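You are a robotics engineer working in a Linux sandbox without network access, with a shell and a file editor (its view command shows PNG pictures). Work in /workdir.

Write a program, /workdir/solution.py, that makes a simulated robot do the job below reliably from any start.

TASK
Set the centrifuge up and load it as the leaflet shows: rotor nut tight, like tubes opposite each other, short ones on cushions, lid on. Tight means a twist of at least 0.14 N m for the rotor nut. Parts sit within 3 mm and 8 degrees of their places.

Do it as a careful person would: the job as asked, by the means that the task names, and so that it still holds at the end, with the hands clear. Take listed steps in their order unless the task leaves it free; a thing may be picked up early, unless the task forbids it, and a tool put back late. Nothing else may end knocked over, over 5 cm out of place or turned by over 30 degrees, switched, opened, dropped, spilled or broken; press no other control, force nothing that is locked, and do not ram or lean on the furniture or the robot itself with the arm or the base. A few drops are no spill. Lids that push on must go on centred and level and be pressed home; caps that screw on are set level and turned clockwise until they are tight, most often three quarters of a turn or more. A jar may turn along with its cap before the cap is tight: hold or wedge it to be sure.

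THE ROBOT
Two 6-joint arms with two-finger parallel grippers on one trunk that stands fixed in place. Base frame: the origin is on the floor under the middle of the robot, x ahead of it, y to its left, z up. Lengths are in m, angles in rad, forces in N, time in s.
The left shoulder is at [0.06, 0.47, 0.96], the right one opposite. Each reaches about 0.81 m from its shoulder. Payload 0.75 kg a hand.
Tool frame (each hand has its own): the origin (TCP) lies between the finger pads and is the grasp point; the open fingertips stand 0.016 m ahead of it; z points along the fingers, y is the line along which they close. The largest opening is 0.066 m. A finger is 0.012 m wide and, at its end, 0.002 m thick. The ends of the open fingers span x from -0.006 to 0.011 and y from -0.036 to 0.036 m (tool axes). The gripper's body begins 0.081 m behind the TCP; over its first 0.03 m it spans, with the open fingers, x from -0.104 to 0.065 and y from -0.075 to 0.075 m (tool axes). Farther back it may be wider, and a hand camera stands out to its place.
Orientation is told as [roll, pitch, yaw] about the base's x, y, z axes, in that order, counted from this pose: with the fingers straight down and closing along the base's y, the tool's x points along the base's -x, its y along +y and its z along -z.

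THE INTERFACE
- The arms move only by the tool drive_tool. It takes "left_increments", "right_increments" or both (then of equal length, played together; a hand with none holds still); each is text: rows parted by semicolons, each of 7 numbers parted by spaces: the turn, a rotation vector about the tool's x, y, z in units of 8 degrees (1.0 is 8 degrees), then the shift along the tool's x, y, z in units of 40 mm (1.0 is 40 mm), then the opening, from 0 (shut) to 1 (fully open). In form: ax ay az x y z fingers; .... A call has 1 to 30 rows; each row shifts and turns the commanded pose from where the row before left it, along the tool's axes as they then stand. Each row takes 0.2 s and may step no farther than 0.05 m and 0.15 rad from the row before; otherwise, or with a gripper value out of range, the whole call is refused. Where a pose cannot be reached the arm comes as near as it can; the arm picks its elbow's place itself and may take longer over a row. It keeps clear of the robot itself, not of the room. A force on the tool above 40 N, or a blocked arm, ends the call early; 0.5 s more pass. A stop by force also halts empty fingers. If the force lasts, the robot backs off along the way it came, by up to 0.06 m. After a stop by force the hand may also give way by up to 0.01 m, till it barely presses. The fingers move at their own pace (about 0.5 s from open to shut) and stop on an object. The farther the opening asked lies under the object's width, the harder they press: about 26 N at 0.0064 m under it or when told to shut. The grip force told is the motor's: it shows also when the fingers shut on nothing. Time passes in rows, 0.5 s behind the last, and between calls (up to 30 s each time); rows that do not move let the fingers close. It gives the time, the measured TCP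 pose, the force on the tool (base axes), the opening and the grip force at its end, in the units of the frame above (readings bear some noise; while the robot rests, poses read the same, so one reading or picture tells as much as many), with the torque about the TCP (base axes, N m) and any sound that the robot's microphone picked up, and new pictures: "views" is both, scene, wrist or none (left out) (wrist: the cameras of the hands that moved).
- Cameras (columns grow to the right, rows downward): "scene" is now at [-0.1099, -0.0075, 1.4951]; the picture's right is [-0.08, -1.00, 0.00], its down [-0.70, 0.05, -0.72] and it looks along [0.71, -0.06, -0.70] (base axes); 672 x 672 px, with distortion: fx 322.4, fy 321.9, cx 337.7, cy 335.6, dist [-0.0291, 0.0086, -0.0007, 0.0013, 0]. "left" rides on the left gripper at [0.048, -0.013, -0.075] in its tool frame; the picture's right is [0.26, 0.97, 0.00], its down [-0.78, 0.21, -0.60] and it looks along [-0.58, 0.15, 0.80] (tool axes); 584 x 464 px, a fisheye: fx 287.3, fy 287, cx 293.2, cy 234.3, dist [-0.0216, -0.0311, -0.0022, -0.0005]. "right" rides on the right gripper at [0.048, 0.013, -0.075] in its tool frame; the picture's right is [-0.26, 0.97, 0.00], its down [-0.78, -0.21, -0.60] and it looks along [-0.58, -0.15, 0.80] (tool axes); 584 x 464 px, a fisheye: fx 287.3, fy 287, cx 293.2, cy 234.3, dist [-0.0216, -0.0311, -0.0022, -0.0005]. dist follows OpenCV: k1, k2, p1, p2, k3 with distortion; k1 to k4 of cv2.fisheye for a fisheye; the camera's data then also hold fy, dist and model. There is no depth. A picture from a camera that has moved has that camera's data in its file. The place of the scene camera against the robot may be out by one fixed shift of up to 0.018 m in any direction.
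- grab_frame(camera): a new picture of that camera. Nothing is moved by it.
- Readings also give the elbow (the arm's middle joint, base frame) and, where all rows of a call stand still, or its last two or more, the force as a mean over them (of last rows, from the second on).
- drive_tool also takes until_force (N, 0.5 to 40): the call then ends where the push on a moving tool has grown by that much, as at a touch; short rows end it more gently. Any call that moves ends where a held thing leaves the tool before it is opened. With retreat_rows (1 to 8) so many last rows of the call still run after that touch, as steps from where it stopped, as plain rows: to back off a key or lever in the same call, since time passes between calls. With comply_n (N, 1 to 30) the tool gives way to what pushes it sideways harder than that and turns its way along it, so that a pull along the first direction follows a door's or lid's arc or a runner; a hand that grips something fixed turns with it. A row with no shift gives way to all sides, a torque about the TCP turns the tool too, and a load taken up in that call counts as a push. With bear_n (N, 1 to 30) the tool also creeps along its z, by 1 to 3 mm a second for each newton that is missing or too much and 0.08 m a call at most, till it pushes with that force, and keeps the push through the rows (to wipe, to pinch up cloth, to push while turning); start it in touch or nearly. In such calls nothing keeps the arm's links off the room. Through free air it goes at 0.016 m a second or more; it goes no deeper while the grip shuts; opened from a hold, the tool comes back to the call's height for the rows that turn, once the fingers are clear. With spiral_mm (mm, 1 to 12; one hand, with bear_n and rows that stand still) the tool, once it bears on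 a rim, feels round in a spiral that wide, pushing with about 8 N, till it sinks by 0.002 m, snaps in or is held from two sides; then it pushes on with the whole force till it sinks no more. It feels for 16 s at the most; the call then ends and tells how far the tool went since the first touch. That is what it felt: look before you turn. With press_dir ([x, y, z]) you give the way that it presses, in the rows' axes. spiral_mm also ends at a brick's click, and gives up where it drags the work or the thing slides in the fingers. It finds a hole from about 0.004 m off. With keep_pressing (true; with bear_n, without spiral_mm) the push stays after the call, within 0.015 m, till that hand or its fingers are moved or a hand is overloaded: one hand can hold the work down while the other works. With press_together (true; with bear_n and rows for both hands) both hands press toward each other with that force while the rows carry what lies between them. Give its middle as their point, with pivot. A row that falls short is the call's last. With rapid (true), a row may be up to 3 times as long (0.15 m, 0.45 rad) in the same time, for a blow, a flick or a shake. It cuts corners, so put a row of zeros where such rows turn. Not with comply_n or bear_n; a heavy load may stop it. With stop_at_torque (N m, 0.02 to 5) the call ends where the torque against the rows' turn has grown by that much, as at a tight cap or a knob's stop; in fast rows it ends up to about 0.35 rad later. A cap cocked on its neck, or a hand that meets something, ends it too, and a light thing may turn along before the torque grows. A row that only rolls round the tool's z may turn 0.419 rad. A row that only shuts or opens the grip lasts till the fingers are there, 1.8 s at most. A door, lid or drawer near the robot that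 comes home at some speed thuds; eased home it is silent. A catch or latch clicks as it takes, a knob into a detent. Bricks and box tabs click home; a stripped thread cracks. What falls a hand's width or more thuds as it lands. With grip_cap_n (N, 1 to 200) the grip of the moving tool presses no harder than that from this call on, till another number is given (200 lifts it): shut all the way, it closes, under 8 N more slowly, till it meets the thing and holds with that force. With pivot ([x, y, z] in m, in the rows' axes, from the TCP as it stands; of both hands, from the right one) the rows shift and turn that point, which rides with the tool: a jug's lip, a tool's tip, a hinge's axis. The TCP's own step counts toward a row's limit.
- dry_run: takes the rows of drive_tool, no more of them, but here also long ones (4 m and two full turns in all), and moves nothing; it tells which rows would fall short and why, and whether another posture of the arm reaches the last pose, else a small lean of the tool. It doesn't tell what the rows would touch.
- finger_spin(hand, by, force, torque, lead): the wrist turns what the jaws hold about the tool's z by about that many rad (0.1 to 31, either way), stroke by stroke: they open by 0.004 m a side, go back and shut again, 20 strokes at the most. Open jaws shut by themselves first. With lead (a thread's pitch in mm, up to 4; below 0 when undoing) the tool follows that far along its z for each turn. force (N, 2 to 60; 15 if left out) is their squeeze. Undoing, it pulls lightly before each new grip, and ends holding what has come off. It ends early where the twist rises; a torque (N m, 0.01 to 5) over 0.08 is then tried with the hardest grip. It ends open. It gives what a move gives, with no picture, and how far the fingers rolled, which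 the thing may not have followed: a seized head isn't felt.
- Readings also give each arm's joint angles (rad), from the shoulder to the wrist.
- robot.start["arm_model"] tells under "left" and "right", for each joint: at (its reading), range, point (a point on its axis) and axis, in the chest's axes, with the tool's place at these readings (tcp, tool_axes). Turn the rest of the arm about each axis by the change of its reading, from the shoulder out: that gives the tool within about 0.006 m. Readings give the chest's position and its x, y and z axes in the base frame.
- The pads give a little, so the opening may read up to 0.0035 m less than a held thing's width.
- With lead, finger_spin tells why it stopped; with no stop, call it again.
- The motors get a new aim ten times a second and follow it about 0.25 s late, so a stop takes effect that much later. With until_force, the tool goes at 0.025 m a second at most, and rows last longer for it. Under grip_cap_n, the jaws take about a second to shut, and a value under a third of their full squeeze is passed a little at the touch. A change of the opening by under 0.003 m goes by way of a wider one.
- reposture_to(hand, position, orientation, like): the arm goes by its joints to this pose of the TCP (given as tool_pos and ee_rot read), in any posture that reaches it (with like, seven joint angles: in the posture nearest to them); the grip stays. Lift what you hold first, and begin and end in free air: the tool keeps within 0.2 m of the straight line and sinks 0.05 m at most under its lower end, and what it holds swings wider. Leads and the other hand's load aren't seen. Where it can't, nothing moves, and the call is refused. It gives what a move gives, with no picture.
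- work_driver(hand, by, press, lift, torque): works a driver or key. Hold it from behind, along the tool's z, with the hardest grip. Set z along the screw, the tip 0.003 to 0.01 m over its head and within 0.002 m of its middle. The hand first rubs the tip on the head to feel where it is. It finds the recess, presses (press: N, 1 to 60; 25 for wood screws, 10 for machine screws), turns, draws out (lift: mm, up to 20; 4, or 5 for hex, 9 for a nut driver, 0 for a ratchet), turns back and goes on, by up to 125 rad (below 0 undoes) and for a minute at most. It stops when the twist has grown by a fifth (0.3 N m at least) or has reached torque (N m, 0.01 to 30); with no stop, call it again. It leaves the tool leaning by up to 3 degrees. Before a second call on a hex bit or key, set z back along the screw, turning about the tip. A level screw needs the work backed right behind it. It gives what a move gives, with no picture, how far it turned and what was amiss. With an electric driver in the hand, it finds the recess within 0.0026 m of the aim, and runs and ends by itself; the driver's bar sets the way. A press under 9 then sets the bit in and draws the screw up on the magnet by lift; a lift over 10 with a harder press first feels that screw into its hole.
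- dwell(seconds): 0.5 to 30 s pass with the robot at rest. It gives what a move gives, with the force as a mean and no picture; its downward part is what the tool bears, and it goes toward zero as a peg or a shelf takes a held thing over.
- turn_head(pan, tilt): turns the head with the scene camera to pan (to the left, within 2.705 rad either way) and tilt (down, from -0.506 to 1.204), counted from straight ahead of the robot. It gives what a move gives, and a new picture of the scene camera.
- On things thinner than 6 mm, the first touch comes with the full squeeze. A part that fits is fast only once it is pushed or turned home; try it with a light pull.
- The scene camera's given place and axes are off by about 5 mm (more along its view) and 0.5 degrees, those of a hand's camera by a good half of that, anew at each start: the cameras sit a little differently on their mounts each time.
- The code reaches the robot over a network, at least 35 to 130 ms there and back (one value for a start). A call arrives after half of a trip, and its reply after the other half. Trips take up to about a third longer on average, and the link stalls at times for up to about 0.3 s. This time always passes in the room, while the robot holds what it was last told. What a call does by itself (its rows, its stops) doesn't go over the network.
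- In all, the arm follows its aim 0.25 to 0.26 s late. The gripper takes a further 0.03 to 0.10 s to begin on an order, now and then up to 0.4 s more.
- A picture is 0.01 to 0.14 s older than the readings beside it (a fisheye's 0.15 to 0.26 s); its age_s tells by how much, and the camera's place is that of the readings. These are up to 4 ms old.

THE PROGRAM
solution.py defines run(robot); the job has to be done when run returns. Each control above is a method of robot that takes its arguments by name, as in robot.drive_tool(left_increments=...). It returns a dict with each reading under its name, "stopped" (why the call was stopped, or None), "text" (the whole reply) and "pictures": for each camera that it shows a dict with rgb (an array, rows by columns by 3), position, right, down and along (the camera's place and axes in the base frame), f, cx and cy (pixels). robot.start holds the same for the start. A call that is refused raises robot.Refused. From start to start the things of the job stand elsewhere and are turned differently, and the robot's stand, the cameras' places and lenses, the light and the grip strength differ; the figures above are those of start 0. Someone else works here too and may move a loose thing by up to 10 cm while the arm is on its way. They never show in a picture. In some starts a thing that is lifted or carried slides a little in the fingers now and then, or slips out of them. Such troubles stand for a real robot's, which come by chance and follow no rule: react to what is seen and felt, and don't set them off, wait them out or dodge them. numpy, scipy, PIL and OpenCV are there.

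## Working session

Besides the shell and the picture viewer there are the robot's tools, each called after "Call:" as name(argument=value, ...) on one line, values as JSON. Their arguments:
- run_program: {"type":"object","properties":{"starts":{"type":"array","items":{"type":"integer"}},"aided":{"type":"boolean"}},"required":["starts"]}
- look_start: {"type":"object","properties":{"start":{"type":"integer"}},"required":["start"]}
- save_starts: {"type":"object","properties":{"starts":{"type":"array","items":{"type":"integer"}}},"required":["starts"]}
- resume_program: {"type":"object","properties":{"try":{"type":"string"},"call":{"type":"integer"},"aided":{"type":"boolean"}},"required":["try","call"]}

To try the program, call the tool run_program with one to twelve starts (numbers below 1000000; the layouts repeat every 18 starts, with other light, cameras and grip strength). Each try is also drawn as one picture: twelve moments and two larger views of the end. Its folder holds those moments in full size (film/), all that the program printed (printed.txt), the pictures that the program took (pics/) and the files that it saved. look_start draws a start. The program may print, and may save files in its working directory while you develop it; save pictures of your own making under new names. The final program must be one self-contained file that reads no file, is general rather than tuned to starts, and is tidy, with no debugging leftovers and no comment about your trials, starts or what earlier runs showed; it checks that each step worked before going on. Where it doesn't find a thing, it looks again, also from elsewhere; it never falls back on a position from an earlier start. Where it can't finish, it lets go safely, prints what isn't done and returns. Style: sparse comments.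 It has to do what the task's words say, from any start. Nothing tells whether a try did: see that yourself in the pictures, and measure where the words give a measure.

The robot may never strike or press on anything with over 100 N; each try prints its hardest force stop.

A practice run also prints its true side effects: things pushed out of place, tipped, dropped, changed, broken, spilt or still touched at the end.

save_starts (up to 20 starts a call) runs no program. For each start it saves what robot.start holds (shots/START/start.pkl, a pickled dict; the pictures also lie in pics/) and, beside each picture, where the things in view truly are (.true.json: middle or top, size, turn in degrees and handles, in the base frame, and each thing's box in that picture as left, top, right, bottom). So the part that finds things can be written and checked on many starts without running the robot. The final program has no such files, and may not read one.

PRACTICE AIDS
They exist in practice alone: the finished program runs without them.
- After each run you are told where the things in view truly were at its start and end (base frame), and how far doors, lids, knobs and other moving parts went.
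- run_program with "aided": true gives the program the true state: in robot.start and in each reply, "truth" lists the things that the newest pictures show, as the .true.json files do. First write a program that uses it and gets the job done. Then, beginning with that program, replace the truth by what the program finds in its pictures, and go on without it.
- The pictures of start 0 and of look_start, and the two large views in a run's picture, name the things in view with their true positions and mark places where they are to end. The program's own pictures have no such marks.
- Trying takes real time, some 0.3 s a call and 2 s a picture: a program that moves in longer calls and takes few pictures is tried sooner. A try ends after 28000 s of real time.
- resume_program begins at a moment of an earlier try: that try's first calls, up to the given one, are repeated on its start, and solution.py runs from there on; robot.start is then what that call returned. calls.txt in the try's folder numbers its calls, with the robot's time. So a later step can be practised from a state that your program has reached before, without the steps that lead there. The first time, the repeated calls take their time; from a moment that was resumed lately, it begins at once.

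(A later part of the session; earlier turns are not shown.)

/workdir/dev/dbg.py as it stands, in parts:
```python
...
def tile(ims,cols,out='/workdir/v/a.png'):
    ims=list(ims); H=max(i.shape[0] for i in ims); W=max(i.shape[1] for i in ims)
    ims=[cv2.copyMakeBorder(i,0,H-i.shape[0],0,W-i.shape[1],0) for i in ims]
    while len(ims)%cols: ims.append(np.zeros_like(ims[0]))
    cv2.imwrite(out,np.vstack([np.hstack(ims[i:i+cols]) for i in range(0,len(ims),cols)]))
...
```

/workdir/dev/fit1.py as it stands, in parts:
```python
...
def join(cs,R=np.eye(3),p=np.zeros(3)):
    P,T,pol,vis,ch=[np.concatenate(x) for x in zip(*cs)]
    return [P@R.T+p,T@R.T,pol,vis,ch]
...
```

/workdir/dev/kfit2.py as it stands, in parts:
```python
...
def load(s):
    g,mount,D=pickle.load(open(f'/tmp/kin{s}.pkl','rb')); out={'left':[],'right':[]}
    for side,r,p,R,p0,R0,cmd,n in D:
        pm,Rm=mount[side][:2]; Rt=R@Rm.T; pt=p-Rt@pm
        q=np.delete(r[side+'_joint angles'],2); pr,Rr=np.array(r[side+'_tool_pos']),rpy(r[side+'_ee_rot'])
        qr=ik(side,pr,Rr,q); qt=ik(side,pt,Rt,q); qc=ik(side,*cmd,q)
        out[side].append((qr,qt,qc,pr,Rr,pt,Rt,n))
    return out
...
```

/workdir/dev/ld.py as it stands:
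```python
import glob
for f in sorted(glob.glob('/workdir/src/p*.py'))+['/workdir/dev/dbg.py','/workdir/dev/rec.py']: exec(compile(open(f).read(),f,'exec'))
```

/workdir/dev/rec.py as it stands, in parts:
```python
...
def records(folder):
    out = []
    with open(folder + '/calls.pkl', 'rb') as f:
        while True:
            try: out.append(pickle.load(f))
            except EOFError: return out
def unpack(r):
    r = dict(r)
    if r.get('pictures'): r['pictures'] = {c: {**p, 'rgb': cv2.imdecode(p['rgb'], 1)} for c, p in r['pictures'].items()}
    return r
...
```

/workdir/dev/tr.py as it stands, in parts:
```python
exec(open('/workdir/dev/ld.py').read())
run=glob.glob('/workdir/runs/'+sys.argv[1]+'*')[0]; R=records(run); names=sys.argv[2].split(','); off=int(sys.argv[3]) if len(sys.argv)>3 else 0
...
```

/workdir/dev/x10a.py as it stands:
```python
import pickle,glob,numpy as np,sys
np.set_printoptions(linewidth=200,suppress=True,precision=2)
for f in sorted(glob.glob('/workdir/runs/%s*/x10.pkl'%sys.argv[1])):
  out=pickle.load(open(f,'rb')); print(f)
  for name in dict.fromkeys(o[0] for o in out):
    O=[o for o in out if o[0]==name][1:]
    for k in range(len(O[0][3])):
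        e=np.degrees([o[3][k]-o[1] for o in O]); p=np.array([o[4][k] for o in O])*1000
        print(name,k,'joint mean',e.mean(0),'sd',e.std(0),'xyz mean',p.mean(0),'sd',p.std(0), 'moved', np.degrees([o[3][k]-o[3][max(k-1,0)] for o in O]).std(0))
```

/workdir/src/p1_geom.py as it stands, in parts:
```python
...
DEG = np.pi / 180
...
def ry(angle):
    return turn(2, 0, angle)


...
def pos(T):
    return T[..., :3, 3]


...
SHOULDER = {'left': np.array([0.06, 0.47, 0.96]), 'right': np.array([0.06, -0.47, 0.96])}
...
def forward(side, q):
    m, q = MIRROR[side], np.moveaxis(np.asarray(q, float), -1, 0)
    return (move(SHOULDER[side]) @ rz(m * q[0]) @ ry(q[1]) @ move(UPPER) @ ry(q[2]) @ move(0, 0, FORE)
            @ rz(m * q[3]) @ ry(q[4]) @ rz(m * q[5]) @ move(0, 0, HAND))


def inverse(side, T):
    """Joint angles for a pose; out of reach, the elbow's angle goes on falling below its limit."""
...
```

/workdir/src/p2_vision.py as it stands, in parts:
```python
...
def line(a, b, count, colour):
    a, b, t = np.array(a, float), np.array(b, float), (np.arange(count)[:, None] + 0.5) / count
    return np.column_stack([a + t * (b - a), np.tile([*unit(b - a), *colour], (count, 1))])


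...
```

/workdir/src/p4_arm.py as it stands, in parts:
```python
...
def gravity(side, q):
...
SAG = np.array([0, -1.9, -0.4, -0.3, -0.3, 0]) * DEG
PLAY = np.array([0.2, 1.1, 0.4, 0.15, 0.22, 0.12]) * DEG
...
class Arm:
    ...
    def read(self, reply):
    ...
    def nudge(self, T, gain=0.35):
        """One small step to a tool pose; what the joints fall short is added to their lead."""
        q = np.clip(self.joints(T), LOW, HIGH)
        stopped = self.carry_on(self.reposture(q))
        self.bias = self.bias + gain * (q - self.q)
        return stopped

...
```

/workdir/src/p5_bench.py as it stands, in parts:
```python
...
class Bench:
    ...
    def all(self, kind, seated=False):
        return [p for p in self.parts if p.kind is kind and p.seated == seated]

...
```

```bash
cd /workdir && cat > dev/fa.py <<'EOF'
import sys,glob,re,numpy as np
RIM={'sle':58.5,'cus':64,'yel':63.7,'pur':63.7,'gre':43.7}
for run in sorted(glob.glob('/workdir/runs/'+sys.argv[1]+'*')):
    print(run[-7:]); cur=None
    for l in open(run+'/log.txt'):
        w=l.split()
        if len(w)<3 or not w[0].isdigit(): continue
        if w[2]=='place': cur=dict(k=w[3][:3],n=w[0],L=[],h=0) if w[3][:3] in RIM else None
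        if not cur: continue
        if w[2]=='held': cur['h']+=1
        if w[2]=='held' and cur['h']==1: cur['m']=w[3]+' '+l.split('[')[1].split(']')[0]
        if w[2]=='lower' and cur['h']==1: cur['L'].append([float(x) for x in re.findall(r'-?\d+\.?\d*',l.split('lower')[1])])
        if w[2] in('blocked','after','snapshot','options'):
            L=np.array(cur['L']); r=RIM[cur['k']]
            if len(L) and L[0,5]>r-5:
                print(cur['k'],cur['n'],cur['m'],w[2][:3].upper(),' '.join('(%.1f %.1f|%.0f)'%(a[3],a[4],a[5]-r) for a in L if a[5]>r-8)[:170])
            cur=None
EOF
python3 dev/fa.py 029
```

```text
start20
sle 381 0.86 64, 49 AFT (-2.0 -0.1|8) (0.8 -0.6|2) (-0.2 1.3|1) (0.0 -0.3|1) (-0.2 0.1|-4)
sle 413 0.71 69, 47 BLO (-1.3 2.3|7) (1.1 -0.4|3) (0.5 -0.4|2) (-0.6 0.6|1) (0.5 0.2|2) (0.3 -0.6|-1) (2.9 -0.7|-3) (5.8 -1.4|-3)
sle 493 0.67 74, 47 BLO (0.9 -0.3|10) (0.1 1.0|2) (-0.0 -0.4|2) (0.9 -0.5|-2) (1.3 -0.8|-2) (1.3 -0.8|-2)
sle 622 0.76 78 BLO (2.3 -0.7|6) (-0.5 0.3|3) (0.4 -0.3|3) (0.5 1.1|2) (0.3 0.5|2) (0.5 1.1|2) (0.1 0.5|2) (3.0 2.4|2)
sle 738 0.77 77, 47 BLO (-0.1 1.5|5) (-0.3 -0.1|2) (0.0 -0.6|2) (-0.7 0.1|2) (-0.5 -0.4|3) (1.0 -1.4|2) (0.5 -0.5|2) (4.0 -1.0|2)
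sle 861 0.71 81, 38 BLO (0.1 0.2|8) (-0.0 0.6|2) (-0.1 -1.2|2) (-0.6 0.8|2) (-0.4 -0.9|3) (-0.1 0.8|4) (0.9 -0.5|2) (-0.2 0.2|1) (-0.3 -0.1|-3) (0.3 0.2|-3) (1.3 -0.3|-3)
sle 930 0.69 80, 51 BLO (-1.6 0.2|11) (0.5 -0.6|3) (0.4 -0.6|3) (0.2 0.2|4) (0.4 -0.1|1) (0.5 0.0|-3) (0.5 -0.3|-3) (-0.8 0.6|-4)
cus 974 0.93 15, 0 SNA (0.8 -0.5|8) (2.0 1.1|4) (0.1 1.1|2) (-2.0 -0.4|2) (0.9 -0.4|2) (-1.1 -0.1|1) (0.9 1.2|1) (0.0 -1.0|3) (0.4 0.1|-2)
cus 1004 0.63 14, 16 SNA (0.8 -0.7|5) (-0.6 -0.2|2) (0.7 -0.5|1) (-0.3 0.0|1) (-0.7 -0.4|-2)
yel 1031 0.67 59, 52 AFT (0.3 0.1|9) (-0.2 0.6|2) (0.5 0.9|2) (0.5 0.8|2) (-1.5 0.6|2) (-0.5 -3.2|0) (-0.2 0.2|0) (-0.1 -0.4|-3)
pur 1068 0.80 66 BLO (1.1 -3.3|13) (1.1 0.2|8) (-0.1 0.8|1) (0.2 0.7|-1) (1.3 1.9|-1) (2.5 1.4|-1)
gre 1191 0.74 52, 39 AFT (-0.9 0.2|9) (0.8 0.6|2) (2.1 0.3|2) (0.1 0.6|2) (0.1 -0.1|-3)
pur 1222 0.58 65, 54 BLO (-0.3 2.7|5) (-1.1 2.7|-1) (1.5 -1.3|-2) (1.9 -3.1|-2)
pur 1324 0.59 66 BLO (29.1 -27.3|44) (34.0 -25.2|47)
pur 1385 0.71 65, 46 AFT (3.3 -2.2|14) (-0.7 -1.2|5) (-1.3 0.4|-0)
pur 1424 0.67 67, 59 BLO (-0.6 -0.9|10) (-1.4 0.3|4) (0.5 0.6|1) (-0.2 -0.4|0) (-0.8 0.7|-0) (-1.9 0.1|-5)
gre 1545 0.75 56, 39 AFT (0.4 1.4|6) (1.3 -0.4|1) (0.7 -1.0|1) (-0.2 -0.5|-0) (-0.4 0.2|-7)
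yel 1575 0.71 67, 58 AFT (-0.0 -0.3|6) (0.2 0.4|-1)
start24
sle 286 0.67 72, 51 AFT (-1.8 0.3|6) (0.7 1.0|3) (-0.1 -0.4|3) (0.5 0.4|-1) (2.5 -0.8|-4) (5.6 -2.3|-4)
sle 319 0.61 69, 49 BLO (1.0 1.6|9) (-1.5 -0.4|2) (0.6 0.2|2) (-0.3 1.1|1) (-1.6 -0.3|0) (-1.1 -1.0|-0) (4.4 0.5|-2) (6.8 1.3|-2)
sle 368 0.79 68 BLO (-1.3 0.8|5) (-0.4 0.9|1) (0.3 0.1|0) (-0.0 -0.3|-1) (-0.1 -0.3|-2) (-2.8 -2.3|-4)
sle 501 0.80 74 AFT (-1.4 -0.4|5) (1.0 0.2|4) (1.2 0.3|4) (1.3 0.2|4) (1.2 0.2|4) (-2.3 -0.5|1) (-0.9 0.0|0) (-1.0 -0.6|-6)
sle 533 0.71 80 BLO (-1.1 0.8|11) (0.0 1.3|8) (0.5 0.1|3) (0.3 -0.2|2) (3.0 -0.3|1) (-1.8 0.5|1) (0.2 1.1|2) (0.2 0.2|2) (0.1 -0.1|1)
sle 574 0.66 79, 48 BLO (0.7 1.6|9) (1.1 -0.2|2) (0.8 -0.3|2) (0.2 0.3|2) (0.3 -0.1|2) (0.7 -0.7|1) (-0.3 -0.1|1) (-0.1 -0.3|2)
sle 636 0.67 66 BLO (2.6 0.3|2) (1.1 -0.5|0) (1.0 -0.0|0) (0.0 -1.1|0) (-0.8 -0.8|0) (-0.6 -0.1|1) (1.2 -0.6|-0) (2.7 -2.1|-1)
sle 788 0.63 69, 48 BLO (0.5 -0.6|2) (1.8 -0.0|0) (0.9 -0.3|-1) (0.6 0.0|-3) (1.5 0.4|-4) (1.9 -0.3|-4)
cus 859 0.87 13 BLO (0.7 -0.6|7) (0.2 1.0|2) (-0.5 -0.1|2) (-0.1 0.9|-3)
cus 949 0.75 16, 0 SNA (-0.2 0.9|8) (-0.4 -0.3|2) (0.2 -0.4|1) (-0.3 0.2|-4)
cus 980 0.68 22 SNA (0.0 0.8|6) (0.8 0.4|0) (0.2 -0.2|0) (0.9 -0.3|-4)
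gre 1003 0.66 45, 40 AFT (0.1 0.8|9) (-0.3 1.6|3) (1.2 0.7|2) (0.2 -0.0|2) (-0.4 0.4|-2)
yel 1034 0.61 57, 65 AFT (-0.4 -0.5|8) (-1.0 1.0|2) (0.8 -0.2|2) (0.9 0.4|3) (1.5 0.6|3) (-0.5 -0.1|2) (0.6 0.1|-2)
pur 1069 0.67 63, 62 AFT (1.2 -2.1|9) (-1.5 1.9|2) (0.3 -0.5|-1)
pur 1100 0.68 63 BLO (-1.0 0.6|5) (-0.4 1.3|0) (0.6 -0.9|-3) (2.7 0.6|-4) (2.7 0.6|-4)
yel 1145 0.67 67, 41 AFT (1.1 -0.6|10) (-0.2 1.0|-1)
gre 1177 0.85 57, 44 AFT (0.2 -2.4|8) (0.6 0.3|2) (-0.1 -0.6|3) (-0.3 -0.8|3) (0.9 0.7|2) (0.3 -2.0|2) (-0.6 0.5|1) (0.6 0.3|-3)
start25
sle 305 0.77 73, 51 AFT (-0.8 -0.4|9) (-1.2 -0.6|1) (-0.9 -0.7|-1) (-0.1 0.2|-8)
sle 336 0.70 75, 49 BLO (-1.6 -1.2|8) (1.1 -1.5|2) (1.8 -0.0|2) (1.5 0.3|2) (-0.4 0.3|2) (0.6 -0.4|-2) (2.5 1.2|-4) (4.9 1.9|-4)
sle 419 0.72 79 BLO (-0.7 -0.5|6) (1.4 1.0|4) (0.7 0.7|2) (0.4 0.4|2) (0.4 0.2|2) (1.1 0.2|1) (0.2 -2.0|2) (0.6 1.6|2) (-0.3 -0.5|2) (3.1 -0.6|1) (0.5 -0.6|1) (3.3 -0.1|0)
sle 546 0.71 78 BLO (0.4 -1.8|7) (-1.4 1.8|4) (0.3 1.3|3) (-0.0 -0.1|4) (-0.2 0.2|2) (0.4 0.8|2) (0.5 0.5|2) (0.5 0.5|2) (2.9 1.7|2)
sle 671 0.79 77 BLO (0.7 1.4|8) (-0.7 0.0|2) (-0.7 0.0|2) (-0.5 -0.0|2) (0.9 1.3|2) (-1.0 -0.6|2) (-0.3 -0.4|2) (1.4 1.9|1) (0.5 0.7|2)
sle 785 0.63 78 BLO (-1.9 0.1|9) (-0.7 -1.0|0) (-0.5 -0.8|0) (0.1 2.2|1) (0.1 0.6|-0) (-0.4 0.4|-7)
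sle 918 0.58 79 AFT (-1.2 -1.2|9) (0.6 0.0|1) (0.5 -0.0|1) (-0.7 -0.7|-5)
sle 946 0.72 80, 47 BLO (0.3 1.7|6) (1.0 0.4|2) (-0.6 -0.2|4) (0.5 -1.4|3) (0.4 1.0|3) (1.3 1.5|1) (0.0 0.5|0) (0.0 -0.4|-2) (3.5 -1.6|-3) (3.2 -1.4|-3)
sle 1031 0.77 83, 34 BLO (-0.4 -0.9|8) (1.8 0.1|2) (0.2 -0.2|1) (0.2 -0.6|0) (1.7 -0.9|-0) (2.7 -1.0|-0)
sle 1153 0.61 79, 22 BLO (-0.1 -0.1|7) (1.5 -0.8|2) (1.3 0.8|2) (0.2 -0.3|1) (-0.3 0.1|-3)
sle 1201 0.69 66, 57 AFT (1.1 1.3|8) (-0.0 -1.4|1) (-0.9 -0.4|-0) (0.2 -0.4|-7)
cus 1233 0.80 15, 0 BLO (-0.9 3.9|8) (-0.2 -3.1|-2) (1.5 -2.1|-2) (2.4 -1.2|-2)
cus 1274 0.90 15, 14 BLO (0.3 -1.8|9) (0.8 1.7|-1) (0.2 1.2|-6)
yel 1310 0.72 55, 53 AFT (0.6 -1.8|8) (0.7 0.3|2) (0.9 0.2|2) (0.2 -0.4|1) (-0.4 1.0|-4)
pur 1344 0.70 60 AFT (-2.5 -0.5|9) (0.3 -2.3|4) (-0.9 0.7|0) (-0.9 -0.5|1) (0.7 -0.9|1) (1.0 -0.9|1) (0.4 0.7|0) (-0.1 -0.9|-4)
pur 1380 0.77 63, 61 BLO (-0.6 -0.8|8) (-0.4 1.9|5) (-0.5 -0.0|3) (-1.7 1.6|2) (0.9 0.4|3) (-0.0 -1.6|3) (0.2 2.1|3) (-0.5 -1.6|3) (-0.0 -1.7|3) (1.0 0.5|3) (-0.4 0.1|3) (-1.3 1.5|-2)
gre 1443 0.68 51, 46 AFT (-0.2 0.0|8) (1.3 -1.3|2) (0.2 0.7|-1) (0.4 -1.0|-5)
yel 1473 0.82 67 BLO (0.5 -1.0|5) (-0.1 1.3|2) (-0.3 1.0|1) (-0.2 0.2|1) (-0.3 -0.1|-4) (-0.3 0.0|-7)
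gre 1616 0.89 55, 44 BLO (-1.6 -2.1|9) (-2.9 0.7|7) (-3.5 2.4|6) (-2.9 2.9|5)
gre 1748 0.84 51, 39 BLO (0.7 -0.4|5) (1.6 1.2|1) (1.0 0.6|1) (1.2 0.7|0) (0.0 0.4|0) (-0.3 -0.1|0) (0.4 0.7|-0) (0.5 0.8|-0)
yel 1803 0.75 69, 61 BLO (1.8 1.0|6) (-0.5 0.6|2) (0.3 1.3|1) (0.5 -0.4|1) (0.0 0.2|-4)
yel 1940 0.75 70, 50 BLO (0.3 1.0|6) (1.0 -0.8|0) (0.1 -0.5|-0) (-0.3 -0.7|-1) (2.1 -1.2|-1)
yel 2056 0.72 63, 60 BLO (-0.3 -1.0|6) (0.4 -0.5|0) (0.3 -0.1|0) (0.8 0.2|-1) (0.5 -0.0|-2) (2.9 -0.2|-2)
```

```bash
cd /workdir && cat > dev/n1.py <<'EOF'
exec(open('/workdir/dev/ld.py').read())
import re
data=[]
for run in sorted(glob.glob('/workdir/runs/029*')):
    R=records(run); L={}
    kind=None
    for l in open(run+'/log.txt'):
        w=l.split()
        if len(w)<3 or not w[0].isdigit(): continue
        if w[2]=='place': kind=w[3][:3]+('n' if w[4]=='nut' else '')
        if w[2]=='settle': L[int(w[0])]=('s',0)
        if w[2]=='lower':
            v=[float(x) for x in re.findall(r'-?\d+\.?\d*',l.split('lower')[1])]; r={'sle':58.5,'cus':64,'yel':63.7,'pur':63.7,'gre':43.7,'dam':0}.get(kind)
            if r is not None and v[5]>r+1.5: L[int(w[0])]=('l',v[5]-r)
    class B: start=unpack(R[0][2])
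    arms={s:Arm(B,s) for s in SHOULDER}; last={s:None for s in SHOULDER}
    for n,(name,kw,r) in enumerate(R):
        if 'left_opening' not in r: continue
        qb={s:a.q.copy() for s,a in arms.items()}
        for a in arms.values(): a.read(r)
        if name=='reposture_to':
            s=kw['hand']; o=np.delete(kw['like'],2)
            if n in L and n-1 in L: data.append((run[-2:],s,n,L[n][0],o,qb[s],arms[s].q.copy(),last[s] if R[n-1][0]=='reposture_to' else None,np.delete(r[s+'_joint angles'],2),r['clock']-R[n-1][2]['clock']))
            last[s]=o
pickle.dump(data,open('/tmp/nudge.pkl','wb')); print(len(data))
EOF
python3 dev/n1.py; cat > dev/n2.py <<'EOF'
exec(open('/workdir/dev/ld.py').read())
data=pickle.load(open('/tmp/nudge.pkl','rb'))
ims=[]
cols={'20left':(255,0,0),'20right':(255,150,0),'24left':(0,150,0),'24right':(0,220,150),'25left':(0,0,255),'25right':(200,0,200)}
for j in range(6):
    im=np.full((500,620,3),255,np.uint8); sx=[1,3,1.5,1,1,1][j]
    cv2.line(im,(0,250),(620,250),(200,200,200)); cv2.line(im,(310,0),(310,500),(200,200,200))
    for t in np.arange(-3,3.01,0.5): cv2.line(im,(int(310+t/sx*300),245),(int(310+t/sx*300),255),(0,0,0)); cv2.line(im,(305,int(250-t/sx*300)),(315,int(250-t/sx*300)),(0,0,0))
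    for run,s,n,k,o,qb,qa,lo,qr,dt in data:
        x=(o-SAG*gravity(s,qb)-qb)[j]/DEG; y=(qa-qb)[j]/DEG
        cv2.circle(im,(int(310+x/sx*300),int(250-y/sx*300)),1,cols[run+s],-1)
    cv2.putText(im,'q%d'%(j+1),(5,20),0,0.6,(0,0,0)); ims.append(im)
tile(ims,3); print(np.percentile([d[-1] for d in data],[10,50,90]))
EOF
python3 dev/n2.py
```

```text
Traceback (most recent call last):
  File "/workdir/dev/n1.py", line 23, in <module>
    if n in L and n-1 in L: data.append((run[-2:],s,n,L[n][0],o,qb[s],arms[s].q.copy(),last[s] if R[n-1][0]=='reposture_to' else None,np.delete(r[s+'_joint angles'],2),r['clock']-R[n-1][2]['clock']))
                                                                                                                                                                                   ~~~~~~~~~^^^^^^^^^
KeyError: 'clock'
Traceback (most recent call last):
  File "/workdir/dev/n2.py", line 2, in <module>
    data=pickle.load(open('/tmp/nudge.pkl','rb'))
                     ~~~~^^^^^^^^^^^^^^^^^^^^^^^
FileNotFoundError: [Errno 2] No such file or directory: '/tmp/nudge.pkl'
```

View /workdir/v/a.png

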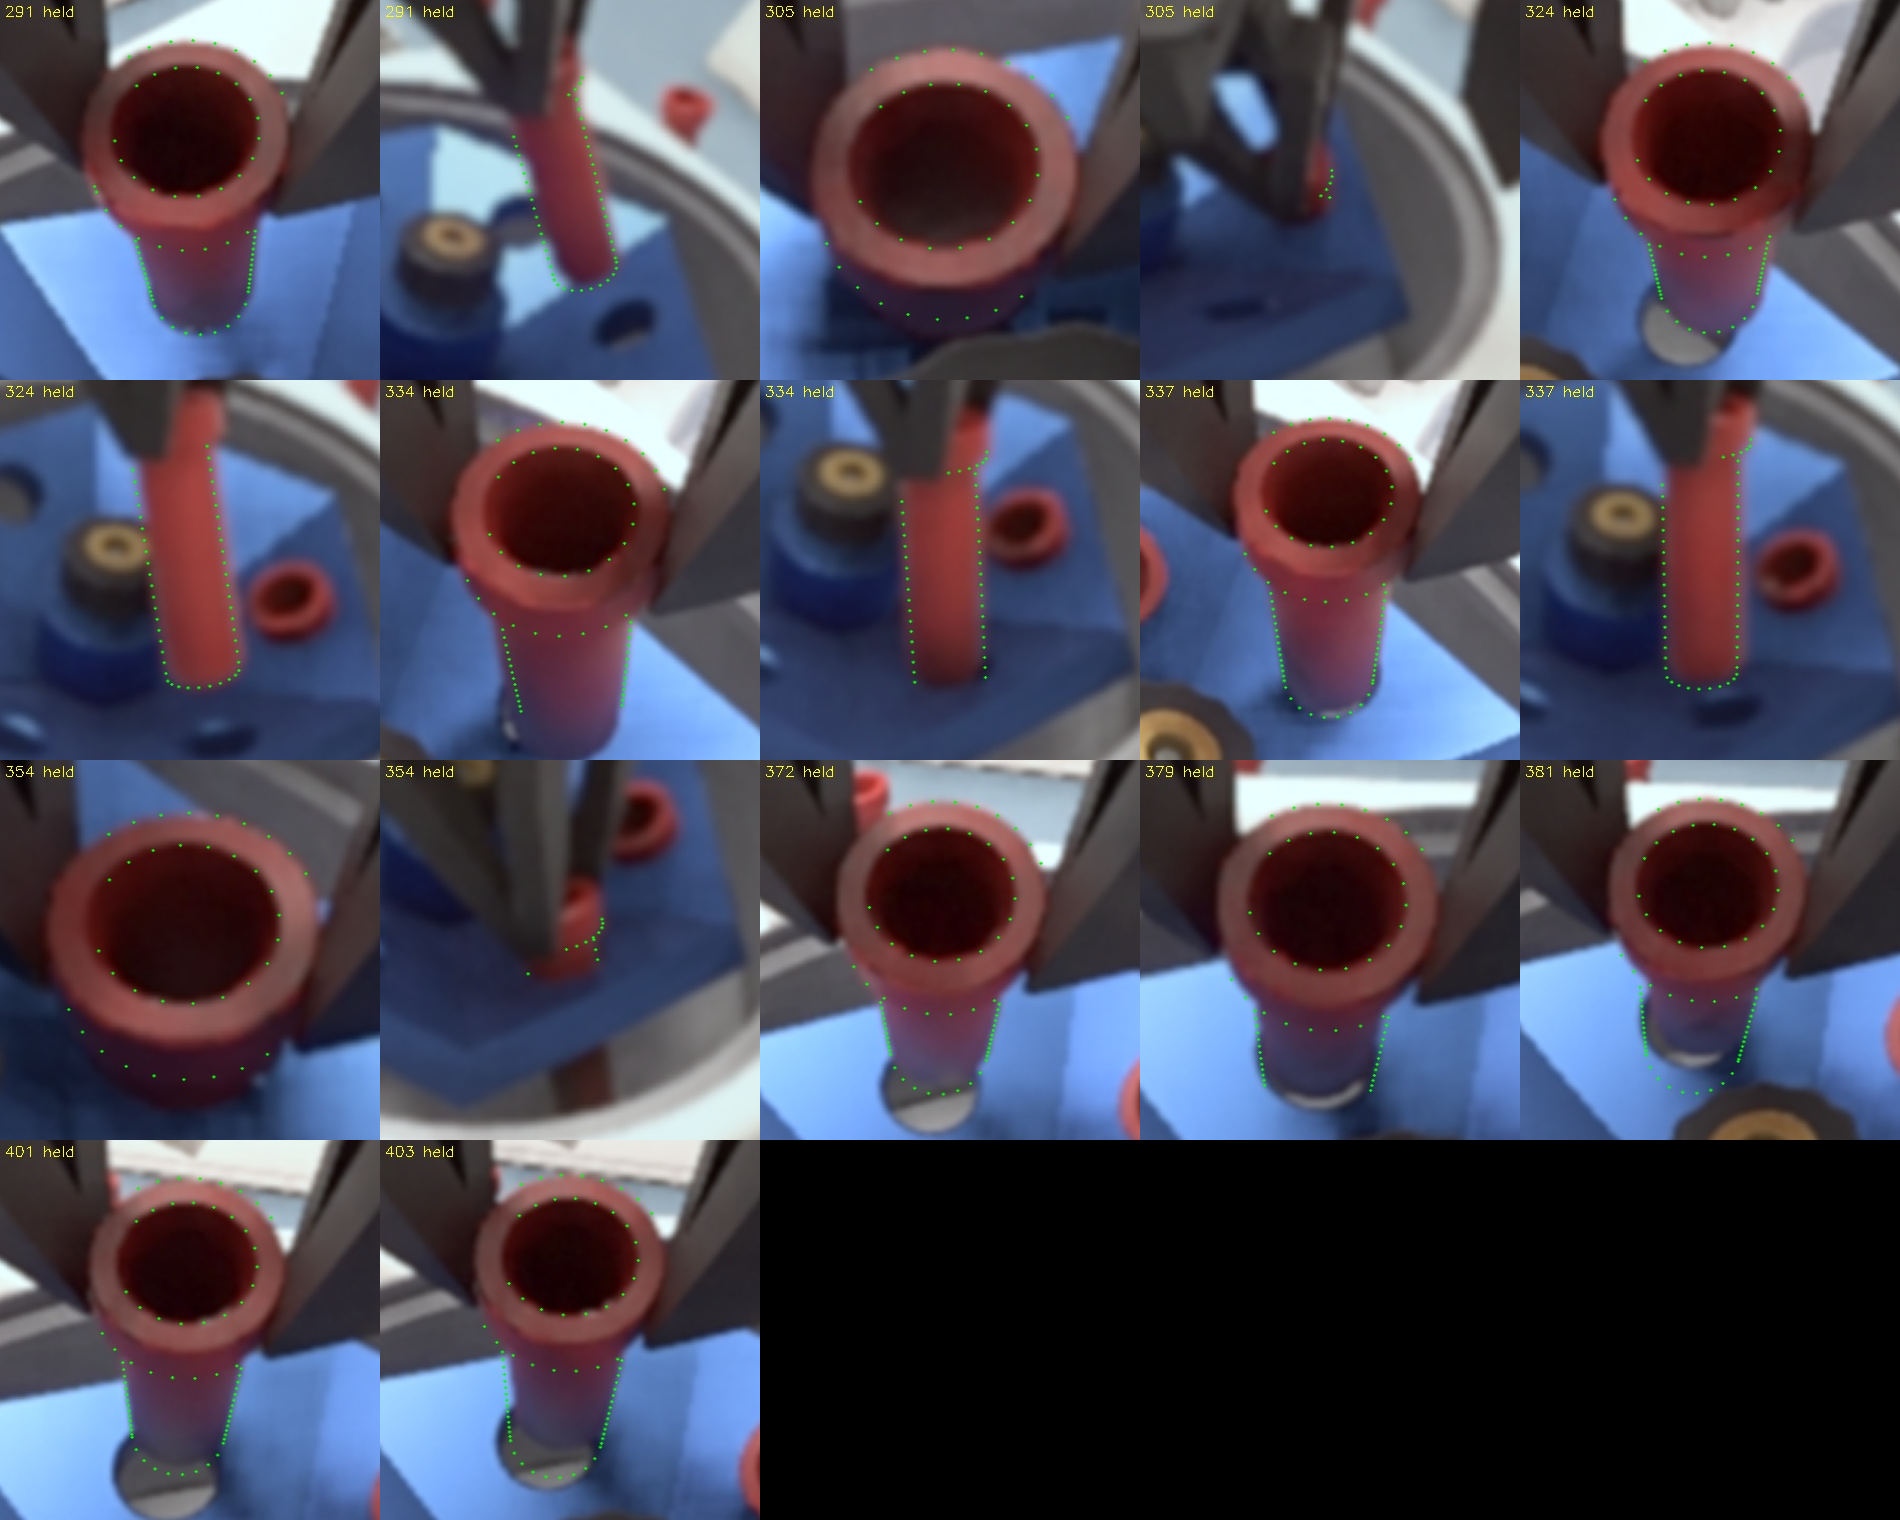

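```bash
cd /workdir && sed -i "s/r\['clock'\]-R\[n-1\]\[2\]\['clock'\]/r['clock']-R[n-1][2].get('clock',r['clock'])/" dev/n1.py && python3 dev/n1.py && python3 dev/n2.py
```

```text
809
[0.7 0.8 0.9]
```

View /workdir/v/a.png

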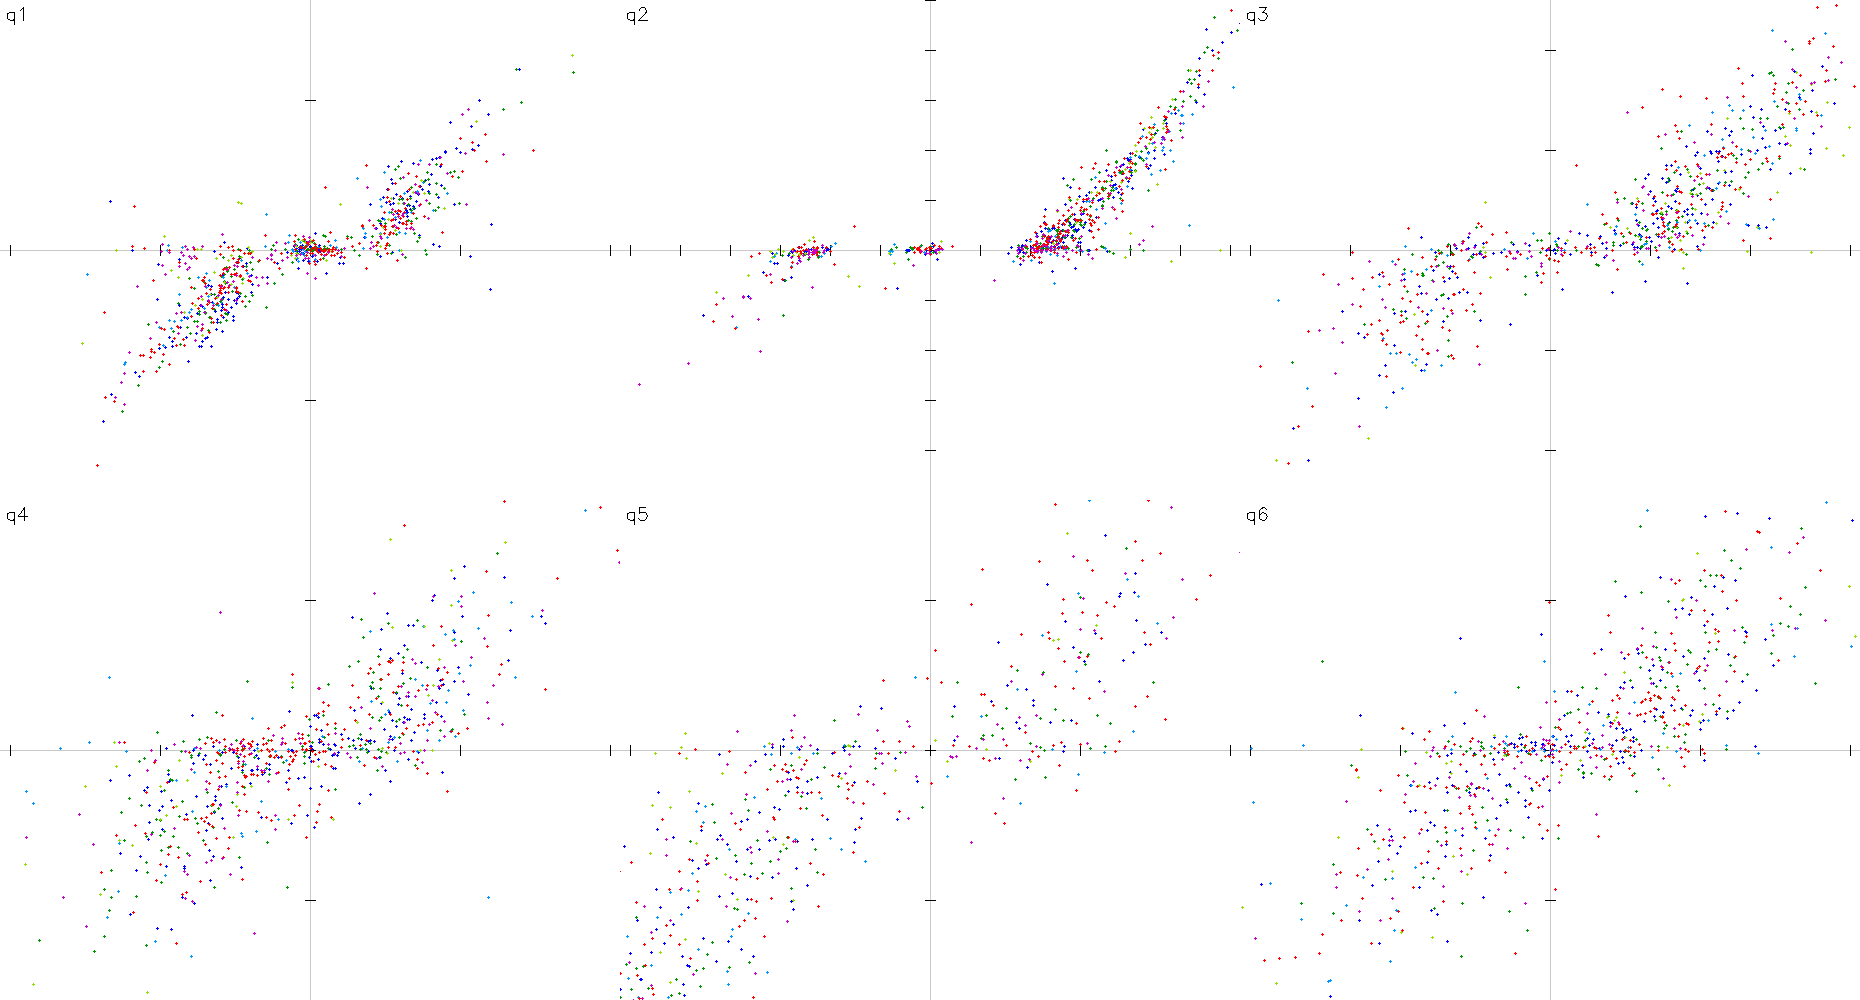

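```bash
cd /workdir && cat > dev/n3.py <<'EOF'
exec(open('/workdir/dev/ld.py').read())
data=pickle.load(open('/tmp/nudge.pkl','rb'))
X=[];Y=[];Z=[];S=[]
for run,s,n,k,o,qb,qa,lo,qr,dt in data:
    d=qa-qb; moved=abs(d)>0.06*DEG
    pred=o-SAG*gravity(s,qa)-np.sign(d)*PLAY
    res=np.where(moved,qa-pred,np.nan)
    T=forward(s,o)@ry(np.pi); e=Rotation.from_matrix(T[:3,:3]).as_euler('xyz')
    row=[]
    for dec in (2,3):
        T2=T.copy(); T2[:3,:3]=Rotation.from_euler('xyz',e.round(dec)).as_matrix(); row.append(inverse(s,T2@ry(np.pi))-o)
    T2=T.copy(); T2[:3,3]=pos(T).round(3); row.append(inverse(s,T2@ry(np.pi))-o)
    row.append(o.round(2)-o); row.append(np.sign(d)*DEG*0.1); row.append(d)
    X.append(row); Y.append(res); S.append(run+s)
X=np.array(X)/DEG; Y=np.array(Y)/DEG; S=np.array(S)
for j in range(6):
    m=np.isfinite(Y[:,j]); print('q%d'%(j+1),m.sum(),'mean %.2f sd %.2f'%(Y[m,j].mean(),Y[m,j].std()),'corr',[round(np.corrcoef(X[m,i,j],Y[m,j])[0,1],2) for i in range(6)], 'by arm',[ '%.2f'%np.nanmean(Y[S==a,j]) for a in sorted(set(S))])
m=np.isfinite(Y).all(1); print(m.sum()); print(np.corrcoef(Y[m].T).round(2))
EOF
python3 dev/n3.py
```

```text
q1 491 mean -0.01 sd 0.13 corr [np.float64(-0.1), np.float64(0.03), np.float64(0.03), np.float64(-0.01), np.float64(0.4), np.float64(0.38)] by arm ['-0.02', '0.05', '-0.03', '0.06', '-0.00', '-0.01']
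q2 524 mean -0.14 sd 0.79 corr [np.float64(0.28), np.float64(-0.04), np.float64(0.06), np.float64(0.01), np.float64(0.37), np.float64(0.25)] by arm ['-0.09', '-0.18', '-0.26', '-0.05', '-0.06', '-0.20']
q3 642 mean -0.01 sd 0.32 corr [np.float64(0.17), np.float64(-0.01), np.float64(-0.06), np.float64(-0.02), np.float64(0.07), np.float64(-0.02)] by arm ['-0.05', '-0.03', '0.06', '-0.18', '0.02', '0.00']
q4 543 mean 0.00 sd 0.28 corr [np.float64(-0.02), np.float64(0.07), np.float64(-0.1), np.float64(0.07), np.float64(0.17), np.float64(0.03)] by arm ['-0.02', '0.01', '0.10', '-0.02', '-0.02', '-0.03']
q5 701 mean 0.04 sd 0.27 corr [np.float64(0.06), np.float64(-0.01), np.float64(-0.08), np.float64(0.06), np.float64(0.14), np.float64(0.09)] by arm ['0.03', '0.03', '0.06', '0.16', '0.03', '0.03']
q6 590 mean -0.03 sd 0.29 corr [np.float64(-0.01), np.float64(0.02), np.float64(0.0), np.float64(0.03), np.float64(0.09), np.float64(-0.01)] by arm ['-0.02', '-0.00', '-0.08', '0.01', '-0.02', '-0.01']
168
[[ 1.   -0.11 -0.07 -0.4   0.08  0.52]
 [-0.11  1.   -0.69  0.08  0.47 -0.16]
 [-0.07 -0.69  1.    0.   -0.64  0.04]
 [-0.4   0.08  0.    1.   -0.04 -0.73]
 [ 0.08  0.47 -0.64 -0.04  1.   -0.11]
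 [ 0.52 -0.16  0.04 -0.73 -0.11  1.  ]]
```

```bash
cd /workdir && python3 dev/x10a.py 026; python3 dev/x10a.py 027; cat > /tmp/a.py <<'EOF'
import pickle,numpy as np
np.set_printoptions(linewidth=200,suppress=True,precision=2)
out=pickle.load(open('/workdir/runs/027_start4/x10.pkl','rb'))
for name in 'SB':
    for o in [o for o in out if o[0]==name][1:13]: print(name,np.degrees(o[1]-o[2]),np.degrees(o[3][0]-o[1]),o[4][0]*1000)
EOF
python3 /tmp/a.py
```

```text
/workdir/runs/026_start4/x10.pkl
A 0 joint mean [-0.07 -0.01  0.23  0.05 -0.13 -0.15] sd [0.09 0.17 0.22 0.14 0.18 0.14] xyz mean [ 0.02  0.7  -1.16] sd [1.03 0.6  1.3 ] moved [0. 0. 0. 0. 0. 0.]
A 1 joint mean [-0.05  0.01  0.26  0.06 -0.18 -0.15] sd [0.09 0.16 0.25 0.13 0.21 0.14] xyz mean [-0.09  0.61 -1.5 ] sd [1.01 0.62 1.25] moved [0.02 0.05 0.08 0.04 0.06 0.03]
A 2 joint mean [-0.05  0.02  0.28  0.06 -0.19 -0.15] sd [0.09 0.16 0.26 0.12 0.21 0.14] xyz mean [-0.14  0.62 -1.61] sd [1.   0.64 1.26] moved [0.01 0.02 0.04 0.02 0.03 0.01]
A 3 joint mean [-0.05  0.02  0.31  0.06 -0.2  -0.15] sd [0.1  0.15 0.29 0.12 0.21 0.14] xyz mean [-0.23  0.68 -1.84] sd [1.08 0.76 1.36] moved [0.01 0.06 0.06 0.01 0.04 0.01]
B 0 joint mean [-0.01  0.05  0.06  0.01 -0.   -0.12] sd [0.09 0.09 0.27 0.11 0.22 0.11] xyz mean [-0.2   0.26 -0.86] sd [0.66 0.76 0.89] moved [0. 0. 0. 0. 0. 0.]
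B 1 joint mean [-0.    0.06  0.08  0.01 -0.02 -0.11] sd [0.1  0.08 0.27 0.11 0.21 0.12] xyz mean [-0.23  0.26 -0.98] sd [0.75 0.75 1.01] moved [0.01 0.03 0.05 0.01 0.03 0.02]
C 0 joint mean [ 0.01 -0.16  0.31  0.03 -0.26 -0.02] sd [0.05 0.18 0.17 0.07 0.12 0.1 ] xyz mean [-0.37  0.17 -0.13] sd [0.6  0.6  1.69] moved [0. 0. 0. 0. 0. 0.]
C 1 joint mean [ 0.01 -0.17  0.31  0.03 -0.25 -0.02] sd [0.05 0.17 0.16 0.07 0.12 0.1 ] xyz mean [-0.37  0.18 -0.09] sd [0.54 0.56 1.69] moved [0.   0.01 0.04 0.   0.03 0.  ]
D 0 joint mean [-0.04  0.13  0.49  0.1  -0.22 -0.15] sd [0.1  0.15 0.21 0.07 0.18 0.19] xyz mean [-0.91  1.14 -3.89] sd [1.   0.59 0.92] moved [0. 0. 0. 0. 0. 0.]
D 1 joint mean [-0.04  0.12  0.47  0.1  -0.22 -0.15] sd [0.1  0.15 0.2  0.07 0.18 0.19] xyz mean [-0.84  1.09 -3.68] sd [0.94 0.6  0.94] moved [0.   0.01 0.03 0.   0.02 0.01]
E 0 joint mean [ 0.06  0.2   0.47  0.07 -0.29 -0.06] sd [0.12 0.28 0.56 0.07 0.3  0.15] xyz mean [-1.36  0.41 -4.31] sd [1.36 1.41 2.29] moved [0. 0. 0. 0. 0. 0.]
E 1 joint mean [ 0.06  0.18  0.47  0.06 -0.3  -0.06] sd [0.12 0.26 0.51 0.07 0.28 0.14] xyz mean [-1.32  0.35 -4.15] sd [1.27 1.32 2.18] moved [0.01 0.02 0.06 0.02 0.04 0.01]
/workdir/runs/027_start4/x10.pkl
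R 0 joint mean [-0.   -0.01  0.01 -0.01 -0.02 -0.07] sd [0.07 0.12 0.18 0.13 0.18 0.09] xyz mean [0.09 0.03 0.07] sd [0.49 0.23 0.58] moved [0. 0. 0. 0. 0. 0.]
S 0 joint mean [ 0.01  0.07 -0.14 -0.05  0.18  0.07] sd [0.05 0.09 0.17 0.16 0.21 0.17] xyz mean [-0.1 -0.1 -0. ] sd [0.39 0.37 0.38] moved [0. 0. 0. 0. 0. 0.]
B 0 joint mean [-0.01  0.1  -0.05  0.02  0.1   0.04] sd [0.1  0.13 0.22 0.2  0.29 0.19] xyz mean [-0.11  0.11 -0.71] sd [0.8  0.5  0.66] moved [0. 0. 0. 0. 0. 0.]
S [-0.21  0.03  0.74  0.33 -0.95 -0.57] [ 0.    0.24 -0.45 -0.15  0.54  0.05] [ 0.18 -0.17 -0.11]
S [ 0.14 -0.02  0.91  0.27 -1.23 -0.16] [ 0.08  0.16 -0.3  -0.21  0.29  0.18] [-0.1  -0.48 -0.17]
S [-0.14  0.24  0.46  0.38 -0.81 -0.48] [-0.03  0.21 -0.41  0.07  0.53 -0.08] [-0.09 -0.36  0.07]
S [-0.04 -0.02  0.92  0.15 -1.18 -0.28] [-0.02  0.08 -0.16 -0.25  0.1   0.27] [ 0.82  0.3  -0.09]
S [ 0.05  0.28  0.39  0.41 -0.68 -0.49] [ 0.06 -0.03  0.02 -0.09 -0.05  0.3 ] [-0.19 -0.24  0.19]
S [-0.19  0.14  0.38 -0.04 -0.55 -0.25] [ 0.08  0.11 -0.24 -0.36  0.28  0.11] [-0.03 -0.06 -0.15]
S [ 0.04  0.33  0.35  0.47 -0.84 -0.2 ] [ 0.05  0.1  -0.26 -0.26  0.52  0.33] [-0.61  0.27 -0.11]
S [-0.1   0.23  0.55  0.47 -1.09 -0.66] [-0.02  0.16 -0.37 -0.13  0.35 -0.03] [ 0.55 -0.26  0.23]
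S [ 0.04  0.23  0.56  0.31 -0.91 -0.2 ] [ 0.05  0.01 -0.09 -0.03  0.15  0.19] [-0.45 -0.32  0.26]
S [-0.12  0.23  0.53  0.28 -0.78 -0.59] [-0.02  0.   -0.11  0.14  0.29 -0.31] [-0.47 -0.04  0.47]
S [ 0.18  0.18  0.65  0.04 -1.02  0.15] [ 0.07 -0.01 -0.07 -0.06  0.01 -0.11] [-0.11 -0.53  0.42]
S [-0.19  0.34  0.21  0.31 -0.53 -0.27] [ 0.02 -0.02 -0.03  0.06  0.11  0.04] [-0.39 -0.16  0.33]
B [-0.1   0.31  0.16  0.23 -0.53 -0.54] [-0.07 -0.11  0.17  0.04  0.05 -0.08] [-0.28  0.98 -0.01]
B [ 0.25  0.55 -0.06  0.03 -0.63  0.07] [ 0.09  0.1   0.02 -0.02  0.28  0.12] [-1.57  0.19 -1.33]
B [-0.17  0.11  0.46  0.23 -0.91 -0.5 ] [ 0.05  0.09  0.02  0.23 -0.16 -0.13] [-0.42 -0.95 -0.64]
B [-0.15  0.21  0.3  -0.02 -0.4  -0.24] [-0.01 -0.03  0.23  0.31 -0.27  0.06] [-0.48 -0.26 -0.53]
B [ 0.25  0.24  0.25 -0.21 -0.46 -0.07] [ 0.14 -0.01  0.08 -0.17 -0.03  0.1 ] [-0.91 -0.21 -0.47]
B [-0.4   0.33  0.08  0.42 -0.46 -0.68] [ 0.12  0.2  -0.01 -0.12  0.25  0.23] [-1.5   0.18 -2.15]
B [ 0.02  0.03  0.45  0.27 -0.93 -0.37] [-0.04  0.37 -0.41 -0.12  0.41  0.17] [ 0.54  0.01 -1.45]
B [-0.05  0.    0.63  0.35 -0.95 -0.55] [-0.01  0.23 -0.39 -0.11  0.43  0.24] [ 0.28 -0.23 -0.35]
B [-0.    0.15  0.6   0.3  -0.98 -0.53] [-0.1   0.34 -0.49 -0.21  0.59  0.25] [ 0.91  0.47 -0.97]
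B [ 0.2  -0.05  0.85  0.38 -1.22 -0.44] [ 0.1   0.06  0.01 -0.18 -0.07  0.19] [-0.35 -0.28 -0.68]
B [-0.05  0.54 -0.18  0.3  -0.35 -0.33] [-0.06  0.14  0.16  0.3  -0.22 -0.3 ] [-0.15  0.15 -1.76]
B [-0.01 -0.13  0.69  0.04 -0.52 -0.17] [-0.26  0.11 -0.24  0.49  0.11 -0.41] [ 1.69 -0.09  0.67]
```

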